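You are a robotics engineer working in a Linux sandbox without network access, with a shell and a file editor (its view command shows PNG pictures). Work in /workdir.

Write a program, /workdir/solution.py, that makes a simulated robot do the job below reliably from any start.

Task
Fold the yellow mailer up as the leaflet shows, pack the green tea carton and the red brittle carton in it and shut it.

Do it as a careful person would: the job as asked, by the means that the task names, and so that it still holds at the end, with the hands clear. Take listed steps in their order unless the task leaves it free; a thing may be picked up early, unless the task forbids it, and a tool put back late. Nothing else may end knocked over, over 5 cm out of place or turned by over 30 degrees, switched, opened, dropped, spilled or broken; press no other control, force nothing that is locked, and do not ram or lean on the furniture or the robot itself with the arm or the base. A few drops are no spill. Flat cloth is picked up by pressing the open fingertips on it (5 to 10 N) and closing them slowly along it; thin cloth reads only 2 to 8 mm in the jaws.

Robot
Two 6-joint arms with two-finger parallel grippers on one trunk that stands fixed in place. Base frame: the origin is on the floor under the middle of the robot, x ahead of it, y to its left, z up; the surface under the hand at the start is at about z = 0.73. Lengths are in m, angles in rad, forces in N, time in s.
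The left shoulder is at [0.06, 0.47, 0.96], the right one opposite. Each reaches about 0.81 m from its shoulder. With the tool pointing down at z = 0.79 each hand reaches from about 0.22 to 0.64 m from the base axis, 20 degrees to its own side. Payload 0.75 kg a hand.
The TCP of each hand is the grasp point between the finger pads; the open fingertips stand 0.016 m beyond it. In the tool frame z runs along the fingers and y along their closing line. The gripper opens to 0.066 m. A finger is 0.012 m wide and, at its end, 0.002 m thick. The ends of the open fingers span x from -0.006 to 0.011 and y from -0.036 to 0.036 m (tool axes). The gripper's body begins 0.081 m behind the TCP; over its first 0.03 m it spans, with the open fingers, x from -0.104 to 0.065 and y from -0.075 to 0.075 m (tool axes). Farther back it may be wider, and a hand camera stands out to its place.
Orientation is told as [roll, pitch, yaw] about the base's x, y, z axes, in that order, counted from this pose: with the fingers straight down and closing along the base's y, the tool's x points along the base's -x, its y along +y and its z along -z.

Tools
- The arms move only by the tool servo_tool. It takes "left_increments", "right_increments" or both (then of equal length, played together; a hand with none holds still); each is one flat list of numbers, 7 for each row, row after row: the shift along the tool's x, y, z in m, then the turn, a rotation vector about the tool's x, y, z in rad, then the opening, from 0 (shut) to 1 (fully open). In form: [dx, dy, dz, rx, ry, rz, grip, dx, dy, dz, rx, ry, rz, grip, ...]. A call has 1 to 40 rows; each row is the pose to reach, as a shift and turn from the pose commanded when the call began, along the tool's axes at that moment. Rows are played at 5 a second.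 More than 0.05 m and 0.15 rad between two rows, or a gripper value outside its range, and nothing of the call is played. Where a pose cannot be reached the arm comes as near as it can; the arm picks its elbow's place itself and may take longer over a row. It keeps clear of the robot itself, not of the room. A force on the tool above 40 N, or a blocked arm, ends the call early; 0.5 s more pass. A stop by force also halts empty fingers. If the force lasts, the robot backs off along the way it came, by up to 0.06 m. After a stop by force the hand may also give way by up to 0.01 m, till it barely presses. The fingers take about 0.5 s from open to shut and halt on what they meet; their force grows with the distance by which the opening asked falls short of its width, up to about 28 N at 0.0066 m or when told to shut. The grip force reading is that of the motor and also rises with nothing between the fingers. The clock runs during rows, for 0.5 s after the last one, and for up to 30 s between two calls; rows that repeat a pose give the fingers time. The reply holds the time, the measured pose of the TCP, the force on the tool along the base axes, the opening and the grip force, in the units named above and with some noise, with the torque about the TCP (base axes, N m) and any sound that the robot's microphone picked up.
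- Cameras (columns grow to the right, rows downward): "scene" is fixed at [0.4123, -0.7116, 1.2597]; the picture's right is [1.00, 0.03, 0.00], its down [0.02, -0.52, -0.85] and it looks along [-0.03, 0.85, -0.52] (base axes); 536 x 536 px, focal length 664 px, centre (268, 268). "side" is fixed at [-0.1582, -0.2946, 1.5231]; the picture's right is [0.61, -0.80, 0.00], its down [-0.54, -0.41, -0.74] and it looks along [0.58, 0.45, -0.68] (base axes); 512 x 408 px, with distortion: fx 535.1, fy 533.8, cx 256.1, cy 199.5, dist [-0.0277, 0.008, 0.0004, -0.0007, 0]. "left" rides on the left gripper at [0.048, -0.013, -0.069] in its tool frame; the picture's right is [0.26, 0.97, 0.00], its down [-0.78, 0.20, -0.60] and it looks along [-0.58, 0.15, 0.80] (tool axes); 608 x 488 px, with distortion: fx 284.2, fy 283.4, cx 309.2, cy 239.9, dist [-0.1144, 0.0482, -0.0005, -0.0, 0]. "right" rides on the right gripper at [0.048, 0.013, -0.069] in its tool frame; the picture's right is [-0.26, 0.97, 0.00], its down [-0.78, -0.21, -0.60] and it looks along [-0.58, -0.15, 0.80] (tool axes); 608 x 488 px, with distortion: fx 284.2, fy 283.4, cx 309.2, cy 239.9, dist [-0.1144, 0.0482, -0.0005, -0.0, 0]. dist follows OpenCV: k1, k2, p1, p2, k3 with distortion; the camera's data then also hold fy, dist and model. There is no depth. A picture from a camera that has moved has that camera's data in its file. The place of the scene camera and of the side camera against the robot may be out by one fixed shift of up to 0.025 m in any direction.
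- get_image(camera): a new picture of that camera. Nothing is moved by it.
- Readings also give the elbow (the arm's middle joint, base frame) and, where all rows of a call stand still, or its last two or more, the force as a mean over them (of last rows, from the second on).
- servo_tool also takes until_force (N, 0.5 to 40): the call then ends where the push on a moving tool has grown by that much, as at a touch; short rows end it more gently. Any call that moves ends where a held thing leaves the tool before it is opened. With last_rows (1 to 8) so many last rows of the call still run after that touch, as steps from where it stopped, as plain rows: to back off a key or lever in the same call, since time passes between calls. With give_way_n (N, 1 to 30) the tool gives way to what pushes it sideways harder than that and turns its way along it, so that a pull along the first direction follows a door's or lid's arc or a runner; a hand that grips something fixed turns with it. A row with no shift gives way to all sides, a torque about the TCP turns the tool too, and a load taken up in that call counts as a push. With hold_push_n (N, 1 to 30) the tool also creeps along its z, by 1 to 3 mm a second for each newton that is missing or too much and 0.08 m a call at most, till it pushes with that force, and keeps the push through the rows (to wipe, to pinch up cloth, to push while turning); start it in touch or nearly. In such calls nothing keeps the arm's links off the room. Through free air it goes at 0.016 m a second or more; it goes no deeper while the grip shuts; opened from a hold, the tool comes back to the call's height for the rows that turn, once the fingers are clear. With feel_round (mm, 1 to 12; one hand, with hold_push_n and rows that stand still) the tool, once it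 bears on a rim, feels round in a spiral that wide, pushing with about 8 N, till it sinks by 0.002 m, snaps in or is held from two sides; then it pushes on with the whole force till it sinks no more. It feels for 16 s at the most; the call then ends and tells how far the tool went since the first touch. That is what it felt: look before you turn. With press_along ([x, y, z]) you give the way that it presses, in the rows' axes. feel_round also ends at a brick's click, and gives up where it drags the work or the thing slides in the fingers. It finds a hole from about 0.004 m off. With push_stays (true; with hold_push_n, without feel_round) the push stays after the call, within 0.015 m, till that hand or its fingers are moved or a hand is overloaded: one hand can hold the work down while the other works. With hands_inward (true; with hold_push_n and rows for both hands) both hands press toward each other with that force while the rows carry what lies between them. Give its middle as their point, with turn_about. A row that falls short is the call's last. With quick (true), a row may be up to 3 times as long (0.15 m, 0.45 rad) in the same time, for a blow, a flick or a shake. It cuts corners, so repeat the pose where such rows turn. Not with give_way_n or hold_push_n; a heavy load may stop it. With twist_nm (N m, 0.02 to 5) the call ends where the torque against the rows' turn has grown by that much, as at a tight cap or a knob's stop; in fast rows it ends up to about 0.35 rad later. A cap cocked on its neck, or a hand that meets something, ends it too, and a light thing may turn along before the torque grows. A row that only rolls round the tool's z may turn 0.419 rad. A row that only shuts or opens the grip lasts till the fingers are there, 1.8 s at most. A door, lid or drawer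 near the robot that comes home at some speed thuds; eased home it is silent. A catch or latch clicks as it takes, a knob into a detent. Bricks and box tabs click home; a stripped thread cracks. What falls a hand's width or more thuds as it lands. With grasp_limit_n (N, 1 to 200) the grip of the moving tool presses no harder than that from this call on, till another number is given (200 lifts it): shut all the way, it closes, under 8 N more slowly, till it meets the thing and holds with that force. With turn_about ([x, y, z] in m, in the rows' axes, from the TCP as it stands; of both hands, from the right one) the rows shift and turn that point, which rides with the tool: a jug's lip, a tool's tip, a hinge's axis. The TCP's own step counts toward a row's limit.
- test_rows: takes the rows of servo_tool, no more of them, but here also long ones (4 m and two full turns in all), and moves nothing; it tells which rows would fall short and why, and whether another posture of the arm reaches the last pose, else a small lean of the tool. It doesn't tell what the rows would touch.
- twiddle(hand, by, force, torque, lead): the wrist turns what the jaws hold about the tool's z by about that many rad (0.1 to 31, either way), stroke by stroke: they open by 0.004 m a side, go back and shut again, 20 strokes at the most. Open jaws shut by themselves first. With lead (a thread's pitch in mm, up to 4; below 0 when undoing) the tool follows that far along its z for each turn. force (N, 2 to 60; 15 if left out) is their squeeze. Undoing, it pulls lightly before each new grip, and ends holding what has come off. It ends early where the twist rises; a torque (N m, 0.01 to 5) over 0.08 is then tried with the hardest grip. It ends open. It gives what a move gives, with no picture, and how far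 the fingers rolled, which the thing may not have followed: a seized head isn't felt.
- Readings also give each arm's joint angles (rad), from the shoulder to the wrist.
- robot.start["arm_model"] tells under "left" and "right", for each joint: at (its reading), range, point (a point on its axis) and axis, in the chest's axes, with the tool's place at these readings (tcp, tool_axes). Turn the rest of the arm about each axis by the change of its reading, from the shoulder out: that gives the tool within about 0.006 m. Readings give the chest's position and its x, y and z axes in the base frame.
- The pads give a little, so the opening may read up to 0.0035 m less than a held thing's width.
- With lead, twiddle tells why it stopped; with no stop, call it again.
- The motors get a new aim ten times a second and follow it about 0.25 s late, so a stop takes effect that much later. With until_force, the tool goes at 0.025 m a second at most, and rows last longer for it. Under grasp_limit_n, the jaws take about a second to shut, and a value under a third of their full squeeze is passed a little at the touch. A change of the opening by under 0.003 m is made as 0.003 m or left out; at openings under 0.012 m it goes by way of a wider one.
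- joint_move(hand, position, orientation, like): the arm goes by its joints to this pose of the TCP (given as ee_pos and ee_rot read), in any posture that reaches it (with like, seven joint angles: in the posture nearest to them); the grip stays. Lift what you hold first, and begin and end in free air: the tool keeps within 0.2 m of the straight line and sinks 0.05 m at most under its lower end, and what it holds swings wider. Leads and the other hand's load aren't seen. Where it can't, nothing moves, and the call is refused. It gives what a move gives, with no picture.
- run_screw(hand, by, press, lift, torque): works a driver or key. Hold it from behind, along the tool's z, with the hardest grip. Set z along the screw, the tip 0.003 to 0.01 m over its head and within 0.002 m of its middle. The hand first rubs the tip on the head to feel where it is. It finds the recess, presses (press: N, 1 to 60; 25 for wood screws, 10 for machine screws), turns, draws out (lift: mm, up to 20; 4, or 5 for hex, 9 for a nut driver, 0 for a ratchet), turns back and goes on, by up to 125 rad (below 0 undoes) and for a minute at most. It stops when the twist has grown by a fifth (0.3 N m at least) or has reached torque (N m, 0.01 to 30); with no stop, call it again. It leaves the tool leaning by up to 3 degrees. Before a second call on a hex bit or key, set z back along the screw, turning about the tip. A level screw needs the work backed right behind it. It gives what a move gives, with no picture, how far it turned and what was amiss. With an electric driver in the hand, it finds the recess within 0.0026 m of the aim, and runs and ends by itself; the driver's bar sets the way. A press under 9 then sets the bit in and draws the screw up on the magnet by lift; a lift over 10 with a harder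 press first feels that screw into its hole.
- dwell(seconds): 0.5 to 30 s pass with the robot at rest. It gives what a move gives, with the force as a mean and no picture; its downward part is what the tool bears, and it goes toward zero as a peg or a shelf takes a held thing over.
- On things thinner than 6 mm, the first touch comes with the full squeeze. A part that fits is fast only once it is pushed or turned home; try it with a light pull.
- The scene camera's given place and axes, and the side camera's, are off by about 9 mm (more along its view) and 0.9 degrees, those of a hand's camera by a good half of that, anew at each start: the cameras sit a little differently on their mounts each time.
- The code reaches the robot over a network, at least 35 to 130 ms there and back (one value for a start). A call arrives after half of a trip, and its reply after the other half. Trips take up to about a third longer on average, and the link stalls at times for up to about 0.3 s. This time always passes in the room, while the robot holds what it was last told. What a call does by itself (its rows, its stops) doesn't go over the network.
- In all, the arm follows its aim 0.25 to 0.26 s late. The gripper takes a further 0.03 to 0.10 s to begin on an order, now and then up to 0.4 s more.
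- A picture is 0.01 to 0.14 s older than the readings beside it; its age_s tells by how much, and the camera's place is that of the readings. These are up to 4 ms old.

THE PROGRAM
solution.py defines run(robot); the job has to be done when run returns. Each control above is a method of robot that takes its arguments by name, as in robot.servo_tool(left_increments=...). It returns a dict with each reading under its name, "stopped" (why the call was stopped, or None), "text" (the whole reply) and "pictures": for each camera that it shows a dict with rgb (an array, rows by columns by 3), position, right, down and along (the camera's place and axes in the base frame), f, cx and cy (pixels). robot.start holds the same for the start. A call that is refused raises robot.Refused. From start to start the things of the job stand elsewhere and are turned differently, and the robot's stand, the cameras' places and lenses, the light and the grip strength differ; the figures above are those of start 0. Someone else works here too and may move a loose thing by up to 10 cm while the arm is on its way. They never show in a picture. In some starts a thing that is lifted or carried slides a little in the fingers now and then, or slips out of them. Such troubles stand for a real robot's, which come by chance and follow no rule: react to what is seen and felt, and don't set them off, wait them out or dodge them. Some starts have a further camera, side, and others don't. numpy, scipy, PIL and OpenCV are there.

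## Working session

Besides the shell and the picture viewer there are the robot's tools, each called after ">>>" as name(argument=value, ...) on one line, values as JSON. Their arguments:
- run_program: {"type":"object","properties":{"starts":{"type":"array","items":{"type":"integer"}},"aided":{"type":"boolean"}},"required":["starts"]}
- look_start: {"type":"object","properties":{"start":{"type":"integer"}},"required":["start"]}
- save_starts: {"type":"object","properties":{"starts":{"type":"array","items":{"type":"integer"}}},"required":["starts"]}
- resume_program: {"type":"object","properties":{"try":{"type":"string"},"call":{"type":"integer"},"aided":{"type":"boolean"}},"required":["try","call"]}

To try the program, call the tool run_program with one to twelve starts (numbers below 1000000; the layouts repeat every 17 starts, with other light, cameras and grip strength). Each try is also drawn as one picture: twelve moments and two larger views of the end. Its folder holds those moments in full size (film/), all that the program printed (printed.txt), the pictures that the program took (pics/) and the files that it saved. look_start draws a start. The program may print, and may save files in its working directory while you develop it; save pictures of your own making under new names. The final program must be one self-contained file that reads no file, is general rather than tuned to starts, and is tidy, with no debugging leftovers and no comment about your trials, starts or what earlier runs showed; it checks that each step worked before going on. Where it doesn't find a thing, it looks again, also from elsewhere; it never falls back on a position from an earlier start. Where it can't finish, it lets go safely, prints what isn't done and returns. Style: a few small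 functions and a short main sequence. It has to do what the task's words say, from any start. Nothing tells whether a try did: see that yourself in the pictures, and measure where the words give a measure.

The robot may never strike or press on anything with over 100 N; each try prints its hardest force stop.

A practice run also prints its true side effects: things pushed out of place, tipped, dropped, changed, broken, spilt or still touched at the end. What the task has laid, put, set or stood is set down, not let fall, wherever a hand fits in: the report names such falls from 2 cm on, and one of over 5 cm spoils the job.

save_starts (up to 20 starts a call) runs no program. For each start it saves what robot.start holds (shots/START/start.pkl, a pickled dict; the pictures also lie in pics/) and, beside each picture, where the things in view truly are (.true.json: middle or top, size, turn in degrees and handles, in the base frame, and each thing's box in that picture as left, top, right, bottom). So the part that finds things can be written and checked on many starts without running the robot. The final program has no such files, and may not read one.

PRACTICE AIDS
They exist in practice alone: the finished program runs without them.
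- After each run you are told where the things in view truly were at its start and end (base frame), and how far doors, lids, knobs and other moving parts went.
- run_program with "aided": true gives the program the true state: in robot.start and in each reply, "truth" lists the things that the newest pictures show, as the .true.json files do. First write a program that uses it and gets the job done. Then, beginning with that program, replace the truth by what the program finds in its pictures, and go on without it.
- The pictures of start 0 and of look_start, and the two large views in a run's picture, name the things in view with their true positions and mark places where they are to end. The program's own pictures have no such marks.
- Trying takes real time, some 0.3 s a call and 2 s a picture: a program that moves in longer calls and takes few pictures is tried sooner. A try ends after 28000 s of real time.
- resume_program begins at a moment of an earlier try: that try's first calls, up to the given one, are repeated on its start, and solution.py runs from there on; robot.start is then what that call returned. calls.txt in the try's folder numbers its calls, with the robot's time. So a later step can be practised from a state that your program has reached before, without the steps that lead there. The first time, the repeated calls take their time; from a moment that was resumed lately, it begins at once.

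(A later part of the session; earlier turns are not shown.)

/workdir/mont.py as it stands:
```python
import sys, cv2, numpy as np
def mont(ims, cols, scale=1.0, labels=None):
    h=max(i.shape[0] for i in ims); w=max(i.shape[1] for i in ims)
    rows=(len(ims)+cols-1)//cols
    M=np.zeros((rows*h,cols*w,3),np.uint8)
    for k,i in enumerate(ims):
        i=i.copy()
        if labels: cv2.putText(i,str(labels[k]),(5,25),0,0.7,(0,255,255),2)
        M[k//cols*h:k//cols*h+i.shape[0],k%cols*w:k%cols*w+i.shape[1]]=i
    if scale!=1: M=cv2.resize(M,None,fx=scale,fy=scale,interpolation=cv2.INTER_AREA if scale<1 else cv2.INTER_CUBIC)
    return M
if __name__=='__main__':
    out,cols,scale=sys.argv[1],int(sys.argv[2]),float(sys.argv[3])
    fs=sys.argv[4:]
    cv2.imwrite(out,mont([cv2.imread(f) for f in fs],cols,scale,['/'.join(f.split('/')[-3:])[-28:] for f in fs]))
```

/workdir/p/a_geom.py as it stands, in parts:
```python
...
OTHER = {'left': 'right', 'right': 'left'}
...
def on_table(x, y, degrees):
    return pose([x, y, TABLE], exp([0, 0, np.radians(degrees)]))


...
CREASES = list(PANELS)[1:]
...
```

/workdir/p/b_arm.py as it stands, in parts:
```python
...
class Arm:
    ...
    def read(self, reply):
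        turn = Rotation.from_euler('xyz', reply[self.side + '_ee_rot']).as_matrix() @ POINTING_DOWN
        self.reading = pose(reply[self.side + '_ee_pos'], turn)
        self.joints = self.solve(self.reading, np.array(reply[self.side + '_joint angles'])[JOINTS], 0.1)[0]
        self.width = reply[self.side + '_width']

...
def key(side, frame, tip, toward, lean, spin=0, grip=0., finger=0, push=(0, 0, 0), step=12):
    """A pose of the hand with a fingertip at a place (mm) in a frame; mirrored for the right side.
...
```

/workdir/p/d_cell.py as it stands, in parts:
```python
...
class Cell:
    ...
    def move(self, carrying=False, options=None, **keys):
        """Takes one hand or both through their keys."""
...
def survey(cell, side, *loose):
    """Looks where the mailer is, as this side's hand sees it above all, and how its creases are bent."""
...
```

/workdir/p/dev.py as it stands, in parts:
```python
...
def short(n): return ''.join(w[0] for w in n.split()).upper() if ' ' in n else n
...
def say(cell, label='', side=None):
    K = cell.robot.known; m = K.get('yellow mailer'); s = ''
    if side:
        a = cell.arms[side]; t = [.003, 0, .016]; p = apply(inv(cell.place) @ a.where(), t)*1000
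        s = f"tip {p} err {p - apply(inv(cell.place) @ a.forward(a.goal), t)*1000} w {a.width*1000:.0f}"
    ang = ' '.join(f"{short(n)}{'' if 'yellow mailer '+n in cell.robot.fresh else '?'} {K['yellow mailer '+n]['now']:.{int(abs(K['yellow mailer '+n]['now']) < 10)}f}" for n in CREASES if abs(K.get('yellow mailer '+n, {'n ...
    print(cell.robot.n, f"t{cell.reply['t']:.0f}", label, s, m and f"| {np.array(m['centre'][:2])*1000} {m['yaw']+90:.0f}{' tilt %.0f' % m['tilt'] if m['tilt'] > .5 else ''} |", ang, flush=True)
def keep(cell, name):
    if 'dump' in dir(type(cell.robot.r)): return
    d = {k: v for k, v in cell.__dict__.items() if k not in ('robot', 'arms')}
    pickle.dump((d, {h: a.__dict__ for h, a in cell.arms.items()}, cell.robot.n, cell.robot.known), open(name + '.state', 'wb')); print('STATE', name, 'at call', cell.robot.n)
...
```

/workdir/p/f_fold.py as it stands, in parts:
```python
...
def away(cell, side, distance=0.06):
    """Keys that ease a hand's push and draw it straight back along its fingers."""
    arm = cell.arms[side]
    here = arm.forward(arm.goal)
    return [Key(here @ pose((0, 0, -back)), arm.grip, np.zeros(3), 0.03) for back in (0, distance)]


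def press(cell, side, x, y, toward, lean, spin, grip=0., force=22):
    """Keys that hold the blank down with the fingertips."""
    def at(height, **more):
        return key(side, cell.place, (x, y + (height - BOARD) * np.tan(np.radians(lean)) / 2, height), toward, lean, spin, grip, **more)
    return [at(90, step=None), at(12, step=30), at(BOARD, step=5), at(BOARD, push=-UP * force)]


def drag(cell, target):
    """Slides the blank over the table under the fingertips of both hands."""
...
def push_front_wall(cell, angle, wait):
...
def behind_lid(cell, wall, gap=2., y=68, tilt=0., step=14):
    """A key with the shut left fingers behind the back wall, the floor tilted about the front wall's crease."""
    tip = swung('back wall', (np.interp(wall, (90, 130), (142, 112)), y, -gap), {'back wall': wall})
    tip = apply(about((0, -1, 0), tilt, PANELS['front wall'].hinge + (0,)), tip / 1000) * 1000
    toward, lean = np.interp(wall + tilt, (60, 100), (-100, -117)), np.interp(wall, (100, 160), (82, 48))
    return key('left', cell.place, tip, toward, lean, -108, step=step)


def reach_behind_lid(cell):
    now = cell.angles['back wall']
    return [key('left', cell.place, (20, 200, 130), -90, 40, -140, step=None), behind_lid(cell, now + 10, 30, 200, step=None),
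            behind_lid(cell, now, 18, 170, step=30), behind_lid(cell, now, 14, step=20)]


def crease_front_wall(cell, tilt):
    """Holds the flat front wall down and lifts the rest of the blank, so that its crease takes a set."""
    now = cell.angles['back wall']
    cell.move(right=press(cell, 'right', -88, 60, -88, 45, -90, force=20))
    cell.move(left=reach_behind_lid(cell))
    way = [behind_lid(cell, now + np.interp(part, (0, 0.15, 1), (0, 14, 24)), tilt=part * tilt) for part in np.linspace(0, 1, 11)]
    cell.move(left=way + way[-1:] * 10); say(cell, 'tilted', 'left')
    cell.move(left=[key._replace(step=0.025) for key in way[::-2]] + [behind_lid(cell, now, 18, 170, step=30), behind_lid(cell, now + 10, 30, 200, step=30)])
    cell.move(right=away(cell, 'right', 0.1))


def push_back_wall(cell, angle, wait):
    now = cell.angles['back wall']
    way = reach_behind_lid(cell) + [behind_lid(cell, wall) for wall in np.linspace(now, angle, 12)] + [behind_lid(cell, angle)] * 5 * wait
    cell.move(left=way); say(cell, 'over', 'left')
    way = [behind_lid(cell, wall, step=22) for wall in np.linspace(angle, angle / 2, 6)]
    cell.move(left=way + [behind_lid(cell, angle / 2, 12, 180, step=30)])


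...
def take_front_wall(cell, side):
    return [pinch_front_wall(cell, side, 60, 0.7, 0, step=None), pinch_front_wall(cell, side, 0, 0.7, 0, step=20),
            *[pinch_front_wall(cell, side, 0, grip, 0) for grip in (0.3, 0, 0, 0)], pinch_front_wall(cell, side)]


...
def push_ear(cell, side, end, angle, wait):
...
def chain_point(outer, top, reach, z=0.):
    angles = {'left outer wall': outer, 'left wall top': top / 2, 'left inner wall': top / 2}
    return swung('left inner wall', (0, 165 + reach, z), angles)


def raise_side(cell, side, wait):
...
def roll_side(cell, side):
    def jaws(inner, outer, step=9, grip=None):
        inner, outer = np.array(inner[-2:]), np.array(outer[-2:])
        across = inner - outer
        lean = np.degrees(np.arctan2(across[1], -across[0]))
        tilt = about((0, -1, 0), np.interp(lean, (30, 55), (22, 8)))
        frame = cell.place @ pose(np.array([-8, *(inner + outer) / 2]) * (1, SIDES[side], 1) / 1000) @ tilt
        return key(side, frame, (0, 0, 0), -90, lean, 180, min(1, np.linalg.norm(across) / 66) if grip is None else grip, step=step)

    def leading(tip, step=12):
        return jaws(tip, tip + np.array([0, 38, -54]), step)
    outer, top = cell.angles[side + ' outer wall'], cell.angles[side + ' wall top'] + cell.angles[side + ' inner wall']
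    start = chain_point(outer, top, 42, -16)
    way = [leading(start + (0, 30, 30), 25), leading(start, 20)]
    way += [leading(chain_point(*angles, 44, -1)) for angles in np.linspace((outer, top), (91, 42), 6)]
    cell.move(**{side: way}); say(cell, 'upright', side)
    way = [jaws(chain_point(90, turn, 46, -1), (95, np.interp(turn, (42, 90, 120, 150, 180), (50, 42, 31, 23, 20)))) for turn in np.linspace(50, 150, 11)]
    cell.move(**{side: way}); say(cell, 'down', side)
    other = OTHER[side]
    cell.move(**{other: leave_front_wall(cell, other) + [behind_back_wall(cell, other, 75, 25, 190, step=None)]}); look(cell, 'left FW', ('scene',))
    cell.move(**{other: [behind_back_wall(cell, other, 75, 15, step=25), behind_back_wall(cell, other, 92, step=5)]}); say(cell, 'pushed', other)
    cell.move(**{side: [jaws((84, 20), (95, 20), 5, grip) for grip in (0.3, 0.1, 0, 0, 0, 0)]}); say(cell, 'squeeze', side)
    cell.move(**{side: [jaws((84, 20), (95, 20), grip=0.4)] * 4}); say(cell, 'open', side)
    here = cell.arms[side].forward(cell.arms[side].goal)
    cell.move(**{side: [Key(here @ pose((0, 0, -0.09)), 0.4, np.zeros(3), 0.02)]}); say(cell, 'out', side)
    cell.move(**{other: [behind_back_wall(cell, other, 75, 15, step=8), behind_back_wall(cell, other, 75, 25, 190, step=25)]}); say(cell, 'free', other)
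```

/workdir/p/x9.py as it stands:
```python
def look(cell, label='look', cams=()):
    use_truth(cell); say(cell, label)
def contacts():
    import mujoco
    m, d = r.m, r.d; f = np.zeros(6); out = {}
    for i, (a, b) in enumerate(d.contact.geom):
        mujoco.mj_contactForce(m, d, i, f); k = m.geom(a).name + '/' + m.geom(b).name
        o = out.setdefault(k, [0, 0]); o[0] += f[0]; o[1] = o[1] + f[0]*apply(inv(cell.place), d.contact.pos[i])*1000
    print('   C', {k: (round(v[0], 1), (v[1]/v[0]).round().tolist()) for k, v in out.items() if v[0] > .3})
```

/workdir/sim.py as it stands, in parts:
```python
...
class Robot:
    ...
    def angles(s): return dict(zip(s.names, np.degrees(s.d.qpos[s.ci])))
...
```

```bash
cd /workdir && cat sim.py
```

```text
"Own rough replica of the cell, for designing motions."
import sys, pickle, numpy as np, mujoco, cv2
sys.path.insert(0, '/workdir/src')
from kin import *
from geo import start as load_start, truth as load_truth
from mont import mont
TH = 2.6; cardmu = 0.45; LEAF = 0.61
def rect(x0, x1, y0, y1): return [(x0, y0), (x1, y0), (x1, y1), (x0, y1)]
def sym(P): return P + [(x, -y) for x, y in P]
PAN = {'base': (None, None, None, 0, rect(-56.5, 56.5, -93.2, 93.2)),
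       'front wall': ('base', (-56.5, 0), (0, 1, 0), 180, rect(-121, -56.5, -90, 90)),
       'back wall': ('base', (56.5, 0), (0, -1, 0), 180, rect(56.5, 121.5, -90, 90)),
       'lid': ('back wall', (121.5, 0), (0, -1, 0), 164, rect(121.5, 231.4, -82, 82)),
       'tuck flap': ('lid', (231.4, 0), (0, -1, 0), 155, sym([(231.4, 77.5), (269, 77.5), (279.5, 74.7), (287.2, 67), (290, 56.5)]))}
for side, s in (('left', 1), ('right', -1)):
    f = lambda P, m=1: [(m*x, s*y) for x, y in P]; ear = [(60, 90), (60, 138), (63, 142), (104, 142), (117, 117), (119, 90)]
    PAN[side+' front ear'] = ('front wall', (0, s*90), (s, 0, 0), 59, f(ear, -1))
    PAN[side+' back ear'] = ('back wall', (0, s*90), (s, 0, 0), 59, f(ear))
    PAN[side+' outer wall'] = ('base', (0, s*93.2), (s, 0, 0), 113, f(rect(-57.5, 57.5, 93.2, 158.3)))
    PAN[side+' wall top'] = (side+' outer wall', (0, s*158.3), (s, 0, 0), 108, f(rect(-53.8, 53.8, 158.3, 165)))
    PAN[side+' inner wall'] = (side+' wall top', (0, s*165), (s, 0, 0), 108, f([(-53.8, 165), (53.8, 165), (51, 228.4), (-51, 228.4)]))
    PAN[side+' lid wing'] = ('lid', (0, s*82), (s, 0, 0), 99, f([(124.6, 82), (127.5, 95), (134.6, 108), (147.8, 122), (170, 138), (205, 138), (224, 83)]))
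KP = np.array([100, 265, 227, 40, 80, 20.]); FR = np.array([.006, .011, .007, .003, .002, .004]); BI = np.array([0, -.007, .002, 0, 0, 0])
S = lambda v: ' '.join(f'{x:.6g}' for x in np.ravel(v))
def quat(R): return np.roll(Rot.from_matrix(R).as_quat(), 1)
FINGER = [(x, y, 16-h) for x, y, h in [(-1.7, 0, 0), (8.7, 0, 0), (-1.7, 2, 0), (8.7, 2, 0), (-28, 4.6, 60), (28.5, 4.6, 58), (-26, 24, 52), (26, 24, 52), (-28, 25.5, 62), (28.5, 25.5, 62),
          (-20, 6, 82), (20, 6, 82), (-20, 25.5, 82), (20, 25.5, 82), (-20, 6, 97), (20, 6, 97), (-20, 25.5, 97), (20, 25.5, 97)]]
def build(st, th, kc, mu, M=None):
    A = []; W = []; ACT = []; EQ = []; EX = []
    def panel(n):
        par, o, ax, L, P = PAN[n]; V = [(x, y, z) for x, y in P for z in (0, TH)]
        A.append(f'<mesh name="{n}" vertex="{S(np.array(V)/1000)}"/>'); k = kc*L/1000*57.3
        if par: j = f'<joint name="{n}" pos="{S(np.r_[o, TH/2]/1000)}" axis="{S(ax)}" stiffness="{3*k}" damping="{k*0.03}" armature="2e-5" range="-1.5 3.02"/>'; pq = ''
        else: j = '<freejoint name="base"/>'; pq = f'pos="{S(M[:3, 3])}" quat="{S(quat(M[:3, :3]))}"'
        return f'<body name="{n}" {pq}>{j}<geom name="{n}" type="mesh" mesh="{n}" density="173" friction="{cardmu}" rgba="0.9 0.72 0.2 1"/>' + ''.join(panel(c) for c in PAN if PAN[c][0] == n) + '</body>'
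    W.append(panel('base'))
    for side, s in (('left', 1), ('right', -1)):
        EX += [(side+' outer wall', side+' inner wall')]
        EQ.append(f'<connect name="{side} tab" site1="{side} tab" site2="{side} slot" active="false" solref="0.01 1"/>')
        W[0] = W[0].replace(f'<geom name="{side} inner wall"', f'<site name="{side} tab" pos="0 {s*.2284} .0013"/><geom name="{side} inner wall"').replace('<geom name="base"', f'<site name="{side} slot" pos="0 {s*.0865} .003"/><geom name="base"')
    for n, size, m, col in (('green tea carton', (.0525, .022, .0095), .045, '0.1 0.5 0.3'), ('red brittle carton', (.055, .021, .0085), .075, '0.7 0.1 0.1')):
        t = th[n]; W.append(f'<body name="{n}" pos="{S([*t["centre"][:2], .73+size[2]])}" quat="{S(quat(exp([0, 0, np.radians(t["yaw"])])))}"><freejoint name="{n}"/><geom name="{n}" type="box" size="{S(size)}" mass="{m}" friction="0.38" rgba="{col} 1"/></body>')
    for f in (1, -1): A.append(f'<mesh name="finger{f}" vertex="{S(np.array(FINGER)*[1, f, 1]/1000)}"/>')
    for h in ('left', 'right'):
        k = Kin(st, h); x = ''; ct = 2 if h == 'left' else 4; col = '0.35 0.35 0.5 1' if h == 'left' else '0.5 0.35 0.35 1'
        G = lambda n, t: f'<geom name="{h} {n}" {t} rgba="{col}" friction="{mu}" priority="1" mass="0.02" contype="{ct}" conaffinity="{7-ct}"/>'
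        cap = lambda n, a, b, r: G(n, f'type="capsule" fromto="{S(a)} {S(b)}" size="{r}"')
        box = lambda n, x0, x1, y0, y1, h0, h1: G(n, f'type="box" pos="{S(np.array([x0+x1, y0+y1, 32-h0-h1])/2000)}" size="{S(np.array([x1-x0, y1-y0, h1-h0])/2000)}"')
        for i in range(6):
            x += f'<body name="{h}{i}" gravcomp="1"><inertial pos="{S(k.pt[min(i+1, 5)])}" mass="{[.8, .6, .3, .3, .15, .3][i]}" diaginertia=".001 .001 .001"/><joint name="{h}{i}" pos="{S(k.pt[i])}" axis="{S(k.ax[i])}" ref="{k.at[i]}" frictionloss="{FR[i]*KP[i]}" damping="{KP[i]*0.09}" armature="{KP[i]*0.002}" solreffriction="0.004 1" solimpfriction="0.99 0.999 0.001"/>'
            ACT.append(f'<position name="{h}{i}" joint="{h}{i}" kp="{KP[i]}"/>')
            if i == 1: x += cap('upper', k.pt[1], k.pt[2], .03)
            if i == 3: x += cap('fore', k.pt[2], k.pt[4], .03)
        sy = -13 if h == 'left' else 13
        x += f'<body name="{h} tool" pos="{S(k.T0[:3, 3])}" quat="{S(quat(k.T0[:3, :3]))}" gravcomp="1">' + box('rail', -28, 28, -75, 75, 97, 115) + box('motor', -35, 15, -20, 20, 115, 200) + box('block', -112, -35, -22, 22, 113, 155) + box('cam', 28, 65, sy-12, sy+12, 85, 110)
        for f in (1, -1): x += f'<body name="{h} f{f}" gravcomp="1"><joint name="{h} f{f}" type="slide" axis="0 {f} 0" range="0 0.033" damping="30" armature="0.3"/>' + G(f'finger{f}', f'type="mesh" mesh="finger{f}"') + '</body>'
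        EQ.append(f'<joint joint1="{h} f1" joint2="{h} f-1" solref="0.004 1" solimp="0.99 0.999 0.001"/>'); EX.append((f'{h} f1', f'{h} f-1'))
        ACT.append(f'<position name="{h} grip" joint="{h} f1" kp="17000" forcerange="-56 56"/>')
        W.append(x + '</body>'*7)
    return f'''<mujoco><compiler angle="radian"/><option timestep="0.002" integrator="implicitfast" cone="elliptic" impratio="20" noslip_iterations="3"/>
<default><geom solref="0.004 1" solimp="0.98 0.995 0.001"/></default><asset>{"".join(A)}</asset>
<worldbody><geom name="table" type="plane" pos="0 0 0.73" size="2 2 .1" friction="0.38" rgba="0.45 0.3 0.22 1"/><geom name="shelf" type="box" pos="0.02 0 0.815" size="0.14 0.6 0.018" rgba=".3 .3 .3 1"/><body pos="{LEAF} 0.135 0.73" euler="0 0 0.1"><body euler="0 0.44 0"><geom name="leaflet" type="box" pos="0.003 0 0.16" size="0.003 0.19 0.16" rgba=".5 .5 .5 1"/></body></body>{"".join(W)}</worldbody>
<contact>{"".join(f'<exclude body1="{a}" body2="{b}"/>' for a, b in EX)}</contact><equality>{"".join(EQ)}</equality><actuator>{"".join(ACT)}</actuator></mujoco>'''
class Refused(Exception): pass
class Robot:
    Refused = Refused
    def __init__(s, n=9, kc=0.018, mu=1.0, yld=23.5, place=None, keep=0.56):
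        s.keep = keep
        st = load_start(n); th = load_truth(n); t = th['yellow mailer']; s.yld = np.radians(yld)
        place = place or (*t['centre'][:2], t['yaw']+90)
        s.m = m = mujoco.MjModel.from_xml_string(build(st, th, kc, mu, pose([*place[:2], .73], exp([0, 0, np.radians(place[2])])))); s.d = d = mujoco.MjData(m)
        s.kin = {h: Kin(st, h) for h in ('left', 'right')}; s.names = [n for n in PAN if n != 'base']
        s.ci = np.array([m.joint(n).qposadr[0] for n in s.names]); s.qi = {h: np.array([m.joint(f'{h}{i}').qposadr[0] for i in range(6)]) for h in s.kin}
        s.ai = {h: m.actuator(h+'0').id for h in s.kin}; s.cmd = {}; s.aim = {}; s.f = {}; s.g = {}; s.gf = {}
        for h, k in s.kin.items():
            s.aim[h] = k.at.copy(); s.f[h] = k.at.copy(); s.cmd[h] = k.T0; s.g[h] = 1.; s.gf[h] = 1.
            d.joint(h+' f1').qpos = d.joint(h+' f-1').qpos = .033
        s.rest = np.zeros((2, len(s.ci))); s.frames = []; s.every = None; s.hits = {}; s.views = [(-150, 35), (-90, 5), (180, 10)]; s.calls = 0
        s.step(0.3); s.start = dict(st, **s.reply())
    def step(s, dt):
        m, d = s.m, s.d
        for _ in range(round(dt/0.01)):
            for h in s.kin:
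                s.f[h] += (s.aim[h]-s.f[h])*0.08; d.ctrl[s.ai[h]:s.ai[h]+6] = s.f[h]-BI
                s.gf[h] += np.clip(s.g[h]-s.gf[h], -.02, .02); d.ctrl[s.ai[h]+6] = s.gf[h]*.033 - (.003 if s.gf[h] < 1e-6 else 0)
            q = d.qpos[s.ci]; a = np.abs(q); fast = np.sign(q)*np.clip(s.keep*(a-.21), 0, 9); slow = np.sign(q)*np.clip(s.keep*1.17*(a-.21), 0, 9)
            R = s.rest[0]; R = np.where(q > 0, np.maximum(R, fast), np.minimum(R, np.where(fast < 0, fast, R))); R = R + np.where(q > 0, np.maximum(slow-R, 0), 0)*0.01/3.5; R = np.minimum(R, q+s.yld*1.2)
            s.rest = np.array([R, np.clip(s.rest[1], q-.0105, q+.0105)]); m.qpos_spring[s.ci] = (s.rest[0]+2*s.rest[1])/3
            mujoco.mj_step(m, d, 5)
            for h in s.kin:
                e = m.equality(h+' tab').id
                if not d.eq_active[e] and np.linalg.norm(d.site(h+' tab').xpos-d.site(h+' slot').xpos) < .0015: d.eq_active[e] = 1; print('   click', h)
        f = np.zeros(6)
        for i, (a, b) in enumerate(d.contact.geom):
            na, nb = m.geom(a).name, m.geom(b).name; arm = [n.split()[-1] in ('upper', 'fore', 'rail', 'motor', 'block', 'cam', 'finger1', 'finger-1') for n in (na, nb)]
            if any(arm): mujoco.mj_contactForce(m, d, i, f); key = f'{na}/{nb}'; s.hits[key] = max(s.hits.get(key, 0), f[0])
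        if s.every and d.time >= s.next: s.snap(); s.next = d.time + s.every - 1e-6
    def film(s, every): s.every = every; s.next = s.d.time
    def snap(s): s.frames.append((s.d.time, s.d.qpos.copy()))
    def T(s, n): b = s.d.body(n); return pose(b.xpos, b.xmat.reshape(3, 3))
    def angles(s): return dict(zip(s.names, np.degrees(s.d.qpos[s.ci])))
    def reply(s):
        d = s.d; r = dict(t=d.time, stopped=None, text='')
        for h, k in s.kin.items():
            q = d.qpos[s.qi[h]]; T = k.fk(q); r[h+'_ee_pos'] = T[:3, 3]; r[h+'_ee_rot'] = to_rpy(T[:3, :3]); r[h+'_joint angles'] = np.insert(q, 2, 0)
            r[h+'_width'] = float(2*d.joint(h+' f1').qpos[0]); r[h+'_finger_force'] = abs(d.actuator(h+' grip').force[0])/2
            r[h+'_contact_force'] = (-np.linalg.pinv(k.jac(q).T) @ (KP*(s.f[h]-BI-q)))[:3].round(1)
        def ent(n, name, c):
            T = s.T(n); return dict(name=name, centre=(T @ np.r_[c, 1])[:3], yaw=np.degrees(np.arctan2(T[1, 0], T[0, 0])), tilt=np.degrees(np.arccos(min(1, T[2, 2]))))
        r['truth'] = [ent('base', 'yellow mailer', [0, 0, .0013])] + [ent(n, n, [0, 0, 0]) for n in ('green tea carton', 'red brittle carton')]
        r['truth'][0]['yaw'] -= 90
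        r['truth'] += [dict(name='yellow mailer '+n, now=a) for n, a in s.angles().items()]
        return r
    def servo_tool(s, left_increments=None, right_increments=None, grasp_limit_n=None, **kw):
        R = {h: np.reshape(r, (-1, 7)) for h, r in (('left', left_increments), ('right', right_increments)) if r is not None}; s.calls += 1
        for h, r in R.items():
            if len(r) > 40: raise Refused('rows')
            P = [np.eye(4)] + [pose(x[:3], exp(x[3:6])) for x in r]
            for a, b in zip(P, P[1:]):
                e = diff(a, b); roll = np.linalg.norm((inv(a) @ b)[:2, 2]) < 1e-4 and np.linalg.norm(e[:3]) < 1e-4
                if np.linalg.norm(e[:3]) > .05 or np.linalg.norm(e[3:]) > (.419 if roll else .15): raise Refused(f'step {e}')
            if grasp_limit_n: s.m.actuator(h+' grip').forcerange = np.array([-2, 2])*min(28, grasp_limit_n)
        C = dict(s.cmd)
        for i in range(len(next(iter(R.values())))):
            Q = {}
            for h, r in R.items():
                s.cmd[h] = C[h] @ pose(r[i, :3], exp(r[i, 3:6])); Q[h], e = s.kin[h].ik(s.cmd[h], s.aim[h]); s.g[h] = r[i, 6]
                if e > 1e-3: print('   SHORT', h, i, e)
            for w in (.5, 1):
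                for h in R: s.aim[h] = s.aim[h] + (Q[h]-s.aim[h])*w
                s.step(.1)
        for _ in range(6): s.step(.1)
        return s.reply()
    def dwell(s, seconds): s.step(seconds); return s.reply()
    def get_image(s, camera):
        p = dict(s.start['pictures'][camera]); C = pose(p['position'], Rot.from_matrix(np.array([p['right'], p['down'], p['along']]).T).as_matrix())
        if camera in s.kin: C = s.T(camera+' tool') @ inv(s.kin[camera].T0) @ C
        H, W = p['rgb'].shape[:2]; k = 2 if camera in s.kin else 1
        if camera not in _R:
            uv = (np.mgrid[:H//k, :W//k][::-1].reshape(2, -1).T+.5)*k-.5
            xy = cv2.undistortPoints(uv[:, None], np.array([[p['f'], 0, p['cx']], [0, p.get('fy', p['f']), p['cy']], [0, 0, 1.]]), np.array(p.get('dist', [0.]*5), float))[:, 0]
            _R[camera] = np.c_[xy, np.ones(len(xy))]
        rays = _R[camera] @ C[:3, :3].T; o = C[:3, 3]; m, d = s.m, s.d
        Z = np.where(rays[:, 2] < -1e-3, (.73-o[2])/np.minimum(rays[:, 2], -1e-3), 99); im = np.where((Z < 99)[:, None], [[95., 62, 44]], [[120., 120, 120]]); rn = rays/np.linalg.norm(rays, axis=1)[:, None]
        for g in range(1, m.ngeom):
            if m.geom(g).name == camera+' cam' or m.geom(g).name.split()[-1] in ('fore', 'upper') and camera in s.kin and m.geom(g).name.startswith(camera): continue
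            V = hull(m, g)[0] @ d.geom_xmat[g].reshape(3, 3).T + d.geom_xpos[g]; c = V.mean(0)-o; rad = np.linalg.norm(V-V.mean(0), axis=1).max(); dist = np.linalg.norm(c)
            ix = np.arange(len(rays)) if dist <= rad else np.flatnonzero(rn @ c > np.sqrt(dist**2-rad**2))
            if not len(ix): continue
            E = np.unique(ConvexHull(V).equations.round(6), axis=0); den = rays[ix] @ E[:, :3].T; t = -(E[:, :3] @ o + E[:, 3])/(den+1e-15)
            tin = np.where(den < 0, t, -9); face = tin.argmax(1); tin = tin.max(1); hit = (tin < np.where(den > 0, t, 99).min(1)) & (tin > 0) & (tin < Z[ix])
            col = m.geom_rgba[g, :3]*200 if m.geom_rgba[g, 0] > .6 or m.geom_rgba[g, 0] < .2 else np.full(3, 45.)
            Z[ix[hit]] = tin[hit]; im[ix[hit]] = col*(0.62+0.33*(E[face[hit], :3] @ [-.35, -.45, .8]))[:, None]
        p.update(rgb=cv2.resize(np.uint8(im).reshape(H//k, W//k, 3), (W, H)), position=C[:3, 3], right=C[:3, 0], down=C[:3, 1], along=C[:3, 2]); s.last = p['rgb']
        return dict(s.reply(), pictures={camera: p})
    def dump(s):
        return pickle.dumps((s.d.qpos.copy(), s.d.qvel.copy(), s.d.time, s.d.eq_active.copy(), s.rest, s.m.actuator_forcerange.copy(), s.cmd, s.aim, s.f, s.g, s.gf))
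    def load(s, x):
        s.d.qpos[:], s.d.qvel[:], s.d.time, s.d.eq_active[:], s.rest, s.m.actuator_forcerange[:], s.cmd, s.aim, s.f, s.g, s.gf = pickle.loads(x); mujoco.mj_forward(s.m, s.d); s.start = dict(s.start, **s.reply())
    def render(s, qpos, az, el, n=300, span=0.26, centre=(0, 0, 0.09)):
        m = s.m; d = mujoco.MjData(m); d.qpos[:] = qpos; mujoco.mj_kinematics(m, d); az, el = np.radians([az, el])
        u = np.array([np.cos(az)*np.cos(el), np.sin(az)*np.cos(el), np.sin(el)]); r = np.array([-np.sin(az), np.cos(az), 0]); up = np.cross(u, r)
        c = d.body('base').xpos*[1, 1, 0] + [0, 0, .73] + centre; Z = np.full((n, n), -9.); im = np.full((n, n, 3), (60, 75, 105), 'u1'); ID = np.zeros((n, n), int); k = 0
        Y, X = np.mgrid[:n, :n]
        for g in range(2, m.ngeom):
            if m.geom(g).name == 'leaflet': continue
            V, F = hull(m, g); P = (V @ d.geom_xmat[g].reshape(3, 3).T + d.geom_xpos[g] - c) @ np.c_[r, -up, u]*(n/2/span) + [n/2, n/2, 0]
            for f in F:
                p = P[f]; nn = np.cross(p[1]-p[0], p[2]-p[0]); nn /= np.linalg.norm(nn)+1e-12
                if nn[2] > -1e-3: continue
                x0, y0 = np.clip(p[:, :2].min(0), 0, n).astype(int); x1, y1 = np.clip(p[:, :2].max(0)+2, 0, n).astype(int)
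                if x1 <= x0 or y1 <= y0: continue
                mk = np.zeros((y1-y0, x1-x0), 'u1'); cv2.fillConvexPoly(mk, ((p[:, :2]-[x0, y0])*16).astype('i4'), 1, shift=4); sl = np.s_[y0:y1, x0:x1]
                z = np.clip(p[0, 2] - (nn[0]*(X[sl]-p[0, 0]) + nn[1]*(Y[sl]-p[0, 1]))/nn[2], p[:, 2].min(), p[:, 2].max())/1000; w = (mk > 0) & (z > Z[sl])
                Z[sl][w] = z[w]; ID[sl][w] = g; im[sl][w] = 255*m.geom_rgba[g, 2::-1]*(0.55+0.45*abs(nn @ [.35, .55, .76]))
        im[(ID != np.roll(ID, 1, 0)) | (ID != np.roll(ID, 1, 1))] //= 2
        return im
    def sheet(s, out='v/s.png', views=None, cols=6, n=300, k=12, **kw):
        fr = s.frames if len(s.frames) <= k else [s.frames[i] for i in np.linspace(0, len(s.frames)-1, k).astype(int)]; views = views or s.views; ims = []; lab = []
        for a in range(0, len(fr), cols):
            for v in views:
                row = fr[a:a+cols]; ims += [s.render(q, *v, n=n, **kw) for t, q in row] + [np.zeros((n, n, 3), 'u1')]*(cols-len(row)); lab += [f'{t:.1f}' for t, q in row] + ['']*(cols-len(row))
        cv2.imwrite('/workdir/'+out, mont(ims, cols, 1, lab))
_H = {}; _R = {}
from scipy.spatial import ConvexHull
def hull(m, g):
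    from scipy.spatial import ConvexHull
    if g not in _H:
        t, z = m.geom_type[g], m.geom_size[g]
        if t == 7: i = m.geom_dataid[g]; V = m.mesh_vert[m.mesh_vertadr[i]:][:m.mesh_vertnum[i]].astype(float)
        elif t == 6: V = np.array([(a, b, c) for a in (-1, 1) for b in (-1, 1) for c in (-1, 1)])*z
        else: V = np.array([(z[0]*np.cos(a), z[0]*np.sin(a), c*(z[1]+z[0]*.7)) for a in np.arange(8)*np.pi/4 for c in (-1, 1)])
        H = ConvexHull(V); F = [f if np.cross(V[f[1]]-V[f[0]], V[f[2]]-V[f[0]]) @ e[:3] > 0 else f[::-1] for f, e in zip(H.simplices, H.equations)]; _H[g] = V, F
    return _H[g]
if __name__ == '__main__':
    import time; t = time.time(); r = Robot(); print(time.time()-t); r.step(3); print(time.time()-t, r.d.ncon); r.snap(); r.sheet(cols=1, n=400, span=.4); print(time.time()-t, r.reply()['truth'][:4])
```

```bash
cd /workdir && python3 - <<'E'
s=open('p/f_fold.py').read()
a=s.index("    way = [jaws(chain_point(90, turn, 46, -1)")
s=s[:a]+'''    way = [jaws(chain_point(90, turn, 46, -1), (95, np.interp(turn, (42, 90, 120, 150, 180), (50, 42, 31, 23, 20)))) for turn in np.linspace(50, 170, 13)]
    cell.move(**{side: way}); say(cell, 'down', side)
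    cell.move(**{side: [jaws((84, 20), (95, 20), 5, grip) for grip in (0.1, 0, 0, 0, 0)]}); say(cell, 'squeeze', side)
    cell.move(**{side: [jaws((84, 20), (95, 20), grip=0.4)] * 4}); say(cell, 'open', side)
    cell.move(**{side: away(cell, side, 0.09)}); say(cell, 'out', side)
'''
s=s.replace("+ [behind_lid(cell, now, 18, 170, step=30), behind_lid(cell, now + 10, 30, 200, step=30)])","+ [behind_lid(cell, now, 18, 170, step=30), behind_lid(cell, now + 10, 30, 200, step=30), beside(cell, 'left')])")
s=s.replace("def reach_behind_lid(cell):","""def beside(cell, side):
    return key(side, cell.place, (20, 200, 130), -90, 40, -140, step=None)


def reach_behind_lid(cell):""").replace("[key('left', cell.place, (20, 200, 130), -90, 40, -140, step=None), behind_lid","[beside(cell, 'left'), behind_lid")
open('p/f_fold.py','w').write(s)
E
cat > p/x12.py <<'E'
def expect(cell, **angles):
    full = {short(n): n for n in CREASES}
    for k, v in angles.items(): cell.angles[full[k]] = v
def s_drag(cell, x=.38):
    cell.move(right=away(cell, 'right', .12))
    drag(cell, on_table(x, 0.12, 0))
def s_crease(cell):
    crease_front_wall(cell, 40)
    cell.move(left=[key('left', cell.place, (-120, 25, 100), 0, 4, 180, 1, 1, step=None)])
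    survey(cell, 'left', 'front wall'); keep(cell, 'creased')
def s_front(cell):
    cell.move(right=press(cell, 'right', 28, 73, -85, 45, 180)); say(cell, 'hold', 'right')
    push_front_wall(cell, 156, 5); expect(cell, FW=88, LFE=-25, RFE=-25); survey(cell, 'left'); keep(cell, 'front')
def s_back(cell):
    cell.move(right=away(cell, 'right', .1) + press(cell, 'right', 5, 170, -90, 45, -90, 1)); say(cell, 'hold', 'right')
    push_back_wall(cell, 163, 5); expect(cell, BW=88, LBE=-25, RBE=-25, lid=-3); cell.move(left=[beside(cell, 'left')]); survey(cell, 'left'); keep(cell, 'walls')
def s_ears(cell, side):
    o = OTHER[side]; S = side[0].upper()
    cell.move(**{o: away(cell, o, .1) + take_front_wall(cell, o)}); say(cell, 'pinch', o)
    for end in ('front', 'back'): push_ear(cell, side, end, 156, 4); say(cell, end, side)
    expect(cell, **{S+'FE': 88, S+'BE': 88}); survey(cell, side); keep(cell, side + '_ears')
def s_raise(cell, side):
    S = side[0].upper()
    raise_side(cell, side, 3); expect(cell, **{S+'OW': 48, S+'WT': 5, S+'IW': 5}); survey(cell, side); keep(cell, side + '_raised')
def s_roll(cell, side):
    S = side[0].upper()
    roll_side(cell, side); expect(cell, **{S+'OW': 90, S+'WT': 90, S+'IW': 90}); survey(cell, side); keep(cell, side + '_done')
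E
cat p/x9.py | tail -7 >> p/x12.py
time python3 rep.py p/x12.py "setup(place=(.38,.12,0), BW=50, LLW=13); r.film(1); s_crease(cell); hits(); save('creased'); s_front(cell); hits(); save('front'); s_back(cell); hits(); save('walls'); sheet.update(k=18, views=[(-150,35),(-90,5)], n=200)"
```

```text
3 t20 tilted tip [  5.7  68.8 155.6] err [1.3 0.8 0.2] w -2 | [365.3 122.3] -0 tilt 43 | FW 43 BW 66 lid 2.5 TF 1.0 LLW 14 RLW 14
10   SEE 160 0.72 [374.4 114.3   2.4] moved [-5.  -4.8  2.2] vs true [-0.1 -1.2  0.1] FW 16 BW 44 LLW 15 RLW 13
   HITS {'front wall/right finger1': 12.1, 'front wall/right finger-1': 12.1, 'left lid wing/left finger-1': 2.2, 'lid/left finger-1': 0.9}
11 t38 hold tip [ 28.  -73.6   3.2] err [ 0.  -0.6  0.6] w -2 | [374.7 116. ] 2 | FW 17 BW 45 lid -2.2 TF 0.8 LLW 14 RLW 14
13 t51 over tip [ 16.4 -39.7  33.9] err [-3.2 -6.5  6.9] w 66 | [377.8 115.1] 2 | FW 148 BW 45 lid -2.2 TF 0.8 LFE -8.4 LLW 14 RFE -7.5 RLW 14
18   SEE 120 0.61 [378.5 114.4   2.2] moved [ 4.2  0.1 -0.2] vs true [ 0.5 -0.8  0. ] FW 85(88) BW 45 LFE -25(-1) LLW 15 RFE -20(-1) RLW 12
   HITS {'base/right finger1': 13.3, 'base/right finger-1': 11.1, 'front wall/left finger1': 12.2}
19 t60 hold tip [   6.4 -169.7    6.3] err [1.4 0.3 3.7] w 66 | [379.1 117. ] 2 | FW 88 BW 45 lid -2.2 TF 0.8 LFE -1.1 LLW 14 RFE -1.1 RWT -1.7 RIW 1.9 RLW 14
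22 t78 over tip [11.4 63.8 33.3] err [ 7.  -4.2 12.6] w -2 | [376.3 119. ] 3 | FW 88 BW 148 lid 0.7 TF 1.0 LFE -1.2 LBE -6.9 LLW 12 RFE -1.2 RBE -6.4 RWT -1.6 RIW 1.7 RLW 12
28   SEE 81 0.49 [374.4 117.4   4. ] moved [-4.1  3.   1.8] vs true [ 0.4 -2.6 -0. ] FW 85(88) BW 88 LFE -25(-1) LBE -6(-1) LLW 13 RFE -20(-1) RBE -24(-1) RLW 13
   HITS {'base/right finger1': 8.9, 'base/right finger-1': 7.0, 'right inner wall/right finger1': 18.3, 'right inner wall/right finger-1': 17.6, 'left lid wing/left finger-1': 0.8, 'lid/left finger-1': 2.0, 'lid/left finger1': 5.6, 'back wall/left finger1': 10.8, 'back wall/left finger-1': 3.3}
   HITS {}
real	0m19.357s
user	0m22.042s
sys	0m0.340s
```

```bash
cd /workdir && time python3 rep.py p/x12.py "load('walls'); r.film(2); s_ears(cell,'left'); hits(); save('ears'); s_raise(cell,'left'); hits(); save('raised'); s_roll(cell,'left'); hits(); save('left'); s_ears(cell,'right'); hits(); save('rears'); s_raise(cell,'right'); hits(); save('rraised'); s_roll(cell,'right'); hits(); save('both'); sheet.update(k=18, views=[(-150,35),(-90,5)], n=200)"
```

```text
1 t90 pinch tip [-57.5 -42.9  41.4] err [-1.  -0.9 -0.6] w 2 | [373.8 118.9] 4 | FW 90 BW 88 lid 0.9 TF 0.9 LFE -1.1 LBE -1.1 LLW 13 RFE -1.1 RBE -1.1 RWT -1.1 RIW 0.9 RLW 13
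3 t102 ear over tip [-32.5  57.5  27.9] err [ 4.5  3.7 -0.3] w -2 | [374.4 118.7] 4 | FW 88 BW 78 lid -0.5 TF 0.9 LFE 152 LBE -1.1 LLW 40 RFE -1.1 RBE -1.1 RWT -1.0 RIW 0.9 RLW 13
4 t104 front tip [-18.8 192.8  89.8] err [ 0.  -0.1 -0.1] w -2 | [374.4 118.8] 4 | FW 88 BW 85 lid -1.4 TF 0.9 LFE 90 LBE -1.1 LLW 19 RFE -1.1 RBE -1.1 RWT -1.0 RIW 0.9 RLW 13
6 t115 ear over tip [35.8 56.8 12.2] err [ 0.8  3.  -1.7] w -2 | [376.2 117.1] 2 | FW 87 BW 83 TF 0.9 LFE 90 LBE 148 LLW 23 RFE -1.1 RBE -1.1 RWT -1.0 RIW 0.9 RLW 13
7 t117 back tip [ 16.7 192.8  74.4] err [ 0.  -0.1 -0.1] w -2 | [374.3 118.6] 3 | FW 88 BW 85 TF 0.9 LFE 88 LBE 87 LLW 23 RFE -1.1 RBE -1.1 RWT -1.0 RIW 0.9 RLW 13
11   SEE 113 0.55 [373.5 118.1   3.4] moved [-0.9  0.7 -0.6] vs true [-0.8 -0.6 -0. ] FW 84(88) BW 85 LFE 83(88) LBE 86 LLW 17(23) RFE -18(-1) RBE -24(-1) RLW 12
   HITS {'right inner wall/right finger1': 9.1, 'right inner wall/right finger-1': 6.0, 'front wall/right finger1': 27.2, 'front wall/right finger-1': 29.0, 'left front ear/left finger-1': 6.7, 'left front ear/left finger1': 2.5, 'left block/left lid wing': 2.5, 'left back ear/left finger-1': 0.7, 'left back ear/left finger1': 2.5, 'left rail/left lid wing': 3.2}
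12 t119 lifted tip [-12.  228.5  29.7] err [-0.   0.   0.1] w 66 | [371.2 116.1] 5 tilt 6 | FW 86 BW 85 TF 0.9 LFE 88 LBE 87 LLW 23 RFE -1.1 RBE -1.1 RWT -1.1 RIW 0.8 RLW 13
13 t121 under tip [-11.7 171.1  29.5] err [ 0.3  0.6 -0.2] w 66 | [374.  113.4] 3 tilt 5 | FW 86 BW 85 TF 0.9 LFE 88 LBE 87 LOW 6.6 LWT 4.6 LIW 4.2 LLW 23 RFE -1.1 RBE -1.1 ROW -1.1 RWT -1.2 RIW 0.7 RLW 13
14 t123 down tip [-11.8 170.8  29.4] err [ 0.2  0.3 -0.2] w 66 | [375. 117.] 2 | FW 88 BW 86 TF 0.9 LFE 88 LBE 87 LOW 7.0 LWT 5.3 LIW 4.9 LLW 23 RFE -1.1 RBE -1.1 RWT -0.9 RIW 0.8 RLW 13
15 t130 up tip [ -9.4  51.6 115.6] err [2.6 0.2 1.5] w 66 | [378.9 115.1] 1 | FW 87 BW 80 lid -2.9 TF 0.6 LFE 90 LBE 89 LOW 89 LWT 30 LIW 18 LLW 67 RFE -1.1 RBE -1.1 RWT -0.9 RIW 0.8 RLW 13
20   SEE 97 0.54 [378.9 113.9   1.2] moved [ 5.3 -4.2 -2.3] vs true [-0.2 -1.2 -0. ] FW 84(87) BW 87 LFE 84(90) LBE 86 LOW 48 LWT 8(12) LIW 8(5) LLW 18(67) RFE -15(-1) RBE -23(-1) RLW 12
   HITS {'front wall/right finger1': 29.6, 'front wall/right finger-1': 31.4, 'left inner wall/left finger1': 7.4}
21 t137 upright tip [-6.7 80.9 79.8] err [1.3 0.7 0.5] w 66 | [381.3 114.5] 1 | FW 87 BW 79 lid -3.8 TF 0.5 LFE 90 LBE 88 LOW 87 LWT 29 LIW 20 LLW 68 RFE -1.1 RBE -1.1 RWT -0.9 RIW 0.8 RLW 13
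22 t142 down tip [-4.8 85.6 24.6] err [ 3.2 -0.1  3. ] w 19 | [382.5 113.9] 1 | FW 87 BW 85 lid -1.2 TF 0.5 LFE 89 LBE 89 LOW 88 LWT 86 LIW 82 LLW 69 RFE -1.1 RBE -1.1 RWT -0.9 RIW 0.8 RLW 13
   click left
23 t144 squeeze tip [-4.3 90.8 23.9] err [3.7 1.3 3.9] w 8 | [382.8 113.9] 1 | FW 87 BW 85 lid -1.2 TF 0.5 LFE 89 LBE 89 LOW 89 LWT 91 LIW 90 LLW 69 RFE -1.1 RBE -1.1 RWT -0.9 RIW 0.8 RLW 13
24 t145 open tip [-7.2 89.2 20.7] err [ 0.8 -0.3  0.7] w 26 | [382.7 114.1] 1 | FW 87 BW 85 lid -1.2 TF 0.5 LFE 89 LBE 89 LOW 89 LWT 91 LIW 89 LLW 69 RFE -1.1 RBE -1.1 RWT -0.9 RIW 0.8 RLW 13
25 t147 out tip [-41.7  89.5 103.3] err [ 0.1 -0.  -0.1] w 26 | [382.6 114.3] 1 | FW 87 BW 85 lid -1.2 TF 0.5 LFE 89 LBE 89 LOW 89 LWT 91 LIW 89 LLW 69 RFE -1.1 RBE -1.1 RWT -0.9 RIW 0.8 RLW 13
29   SEE 80 0.52 [382.9 116.2   0.9] moved [ 4.   2.3 -0.2] vs true [0.3 1.9 0. ] FW 84(87) BW 85 LFE 84(89) LBE 86(89) LOW 91 LWT 87(91) LIW 87 LLW 18(69) RFE -15(-1) RBE -22(-1) RLW 11
   HITS {'front wall/right finger1': 29.0, 'front wall/right finger-1': 31.2, 'left inner wall/left finger-1': 28.2, 'left outer wall/left finger1': 29.1}
30 t154 pinch tip [-47.5  35.1  57. ] err [ 9.  -6.9 15. ] w 2 | [390.8 112.3] -3 tilt 1 | FW 87 BW 75 lid 26 TF 0.5 LFE 89 LBE 90 LOW 89 LWT 69 LIW 109 LLW 72 RFE -1.1 RBE -1.1 RWT -0.9 RIW 0.7 RLW 13
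32 t167 ear over tip [ -4.7 -84.1  20.3] err [ 32.4 -30.3  -8. ] w -2 | [411. 100.] 8 tilt 6 | FW 89 BW 76 lid 8.0 TF 0.5 LFE 89 LBE 90 LOW 89 LWT 72 LIW 107 LLW 68 RFE -14 RBE -1.1 ROW -14 RWT -1.0 RLW -4.8
33 t170 front tip [ -18.9 -192.8   90. ] err [ 0.   0.1 -0.1] w -2 | [403.8  94.4] 4 tilt 6 | FW 90 BW 76 lid 8.3 TF 0.5 LFE 89 LBE 89 LOW 89 LWT 77 LIW 102 LLW 68 RFE -6.9 RBE -1.1 ROW -8.2 RWT -0.5 RLW -4.8
35 t181 ear over tip [ 51.1 -62.   18.2] err [15.4 -8.2  3.1] w -2 | [395.4  90.7] 1 tilt 5 | FW 90 BW 75 lid 8.3 TF 0.5 LFE 89 LBE 89 LOW 88 LWT 80 LIW 97 LLW 68 RFE 58 RBE 23 ROW -1.2 RLW -4.8
36 t183 back tip [  17.5 -192.8   76.5] err [ 0.   0.1 -0.1] w -2 | [397.9  91.9] 3 tilt 4 | FW 90 BW 75 lid 8.3 TF 0.5 LFE 89 LBE 90 LOW 89 LWT 79 LIW 99 LLW 68 RFE 28 RBE 23 ROW -3.5 RWT 0.5 RLW -4.8
40   SEE 30 0.37 [397.3  91.1   2.8] moved [ 14.4 -25.1   1.8] vs true [-0.7 -0.8 -0.1] FW 85(90) BW 87(75) lid -1(8) LFE 81(89) LBE 83(90) LOW 85(89) LWT 90(79) LIW 87(99) LLW 20(68) RFE 89(28) RBE 88(23) ROW -2 RLW 11(-5)
   HITS {'front wall/right finger1': 49.5, 'front wall/right finger-1': 55.5, 'left rail/left lid wing': 33.1, 'front wall/left finger1': 47.7, 'front wall/left finger-1': 35.1, 'right front ear/right finger-1': 18.2, 'right block/right lid wing': 2.3, 'left inner wall/left finger1': 44.8, 'right rail/right outer wall': 0.3, 'left wall top/left finger1': 35.0, 'right rail/right wall top': 0.3, 'right rail/right inner wall': 7.1, 'right cam/right front ear': 25.2, 'right front ear/right finger1': 9.6, 'base/right finger1': 4.1, 'base/right finger-1': 0.0, 'right back ear/right finger-1': 5.8, 'right back ear/right finger1': 4.0, 'red brittle carton/right rail': 7.8, 'right rail/right front ear': 10.6}
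41 t186 lifted tip [  -5.7 -226.7   43.9] err [ 6.3  1.8 14.2] w 65 | [410.3  78. ] 6 tilt 7 | FW 90 BW 76 lid 8.3 TF 0.5 LFE 89 LBE 90 LOW 89 LWT 77 LIW 102 LLW 68 RFE 28 RBE 23 ROW -9.0 RWT -7.1 RIW -6.5 RLW -4.8
42 t187 under tip [   4.6 -186.2   38.3] err [ 16.6 -15.8   8.7] w 66 | [416.5  87.7] 8 tilt 7 | FW 89 BW 76 lid 8.3 TF 0.5 LFE 89 LBE 90 LOW 89 LWT 74 LIW 104 LLW 68 RFE 28 RBE 23 ROW 4.2 RWT -30 RIW -11 RLW -4.8
43 t189 down tip [ -10.4 -170.2   30.2] err [1.6 0.3 0.5] w 66 | [423.   83.1] 6 | FW 86 BW 76 lid 8.2 TF 0.5 LFE 89 LBE 89 LOW 89 LWT 80 LIW 99 LLW 68 RFE 28 RBE 23 ROW 1.3 RWT -6.5 RIW 4.2 RLW -4.8
44 t196 up tip [-11.9 -51.1 114.4] err [0.1 0.3 0.3] w 66 | [422.8  80.9] 6 | FW 85 BW 77 lid 8.3 TF 0.5 LFE 89 LBE 89 LOW 89 LWT 79 LIW 100 LLW 68 RFE 28 RBE 23 ROW 2.2 RWT -7.3 RIW 3.2 RLW -4.8
49   SEE 16 0.35 [421.4  78.6   6.4] moved [ 24.1 -12.6   3.6] vs true [-1.3 -1.8  0.1] FW 84 BW 84(77) lid -1(8) LFE 80(89) LBE 80(89) LOW 84(89) LWT 92(78) LIW 87(101) LLW 29(68) RFE 89(28) RBE 88(23) ROW 48(2) RWT 5(-7) RIW 5 RLW 11(-5)
   HITS {'front wall/left finger1': 32.5, 'front wall/left finger-1': 30.0, 'left wall top/left finger1': 21.8, 'left inner wall/left finger1': 15.3, 'red brittle carton/right finger-1': 30.6, 'right inner wall/right finger-1': 23.8}
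50 t203 upright tip [ -8.  -80.3  79.4] err [-0.  -0.1  0. ] w 66 | [422.5  79.8] 6 | FW 85 BW 77 lid 8.3 TF 0.5 LFE 89 LBE 89 LOW 89 LWT 78 LIW 101 LLW 68 RFE 28 RBE 23 ROW 2.2 RWT -7.3 RIW 3.2 RLW -4.8
51 t207 down tip [ -6.9 -86.   22.4] err [ 1.1 -0.4  0.8] w 19 | [422.3  79.4] 6 | FW 85 BW 77 lid 8.3 TF 0.5 LFE 89 LBE 89 LOW 89 LWT 77 LIW 102 LLW 68 RFE 22 RBE 23 ROW 2.2 RWT -7.3 RIW 3.2 RLW -4.8
52 t208 squeeze tip [ -6.6 -90.4  20.7] err [ 1.4 -0.9  0.7] w -2 | [422.2  79.2] 6 | FW 85 BW 77 lid 8.3 TF 0.5 LFE 89 LBE 89 LOW 89 LWT 77 LIW 103 LLW 68 RFE 23 RBE 23 ROW 2.2 RWT -7.3 RIW 3.2 RLW -4.8
53 t210 open tip [ -7.6 -89.1  20.9] err [0.4 0.4 0.9] w 26 | [422.2  79.2] 6 | FW 85 BW 77 lid 8.3 TF 0.5 LFE 89 LBE 89 LOW 89 LWT 76 LIW 103 LLW 68 RFE 20 RBE 23 ROW 2.2 RWT -7.3 RIW 3.2 RLW -4.8
54 t211 out tip [-41.6 -89.5 103.3] err [ 0.1  0.  -0.1] w 26 | [422.1  79.1] 6 | FW 85 BW 77 lid 8.3 TF 0.5 LFE 89 LBE 89 LOW 89 LWT 76 LIW 103 LLW 68 RFE 26 RBE 23 ROW 2.2 RWT -7.3 RIW 3.2 RLW -4.8
58   SEE 3 0.32 [421.4  79.9   6.7] moved [-0.   1.3  0.3] vs true [-0.8  0.8  0.4] FW 87 BW 81(77) lid -0(8) LFE 81(89) LBE 78(89) LOW 85(89) LWT 95(76) LIW 87(103) LLW 29(68) RFE 89(26) RBE 88(23) ROW 90(2) RWT 90(-7) RIW 90(3) RLW 4(-5)
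   HITS {'front wall/left finger1': 14.9, 'front wall/left finger-1': 13.2, 'left wall top/left finger1': 9.1, 'left inner wall/left finger1': 6.3, 'right front ear/right finger-1': 1.5}Traceback (most recent call last):
  File "/workdir/rep.py", line 22, in <module>
    try: exec(sys.argv[2])
         ~~~~^^^^^^^^^^^^^
  File "<string>", line 1, in <module>
  File "p/x12.py", line 27, in s_roll
    roll_side(cell, side); expect(cell, **{S+'OW': 90, S+'WT': 90, S+'IW': 90}); survey(cell, side); keep(cell, side + '_done')
                                                                                 ~~~~~~^^^^^^^^^^^^
  File "/workdir/p/d_cell.py", line 138, in survey
    raise Trouble('the mailer is not seen clearly')
Trouble: the mailer is not seen clearly

real	0m39.841s
user	0m45.714s
sys	0m0.581s
```

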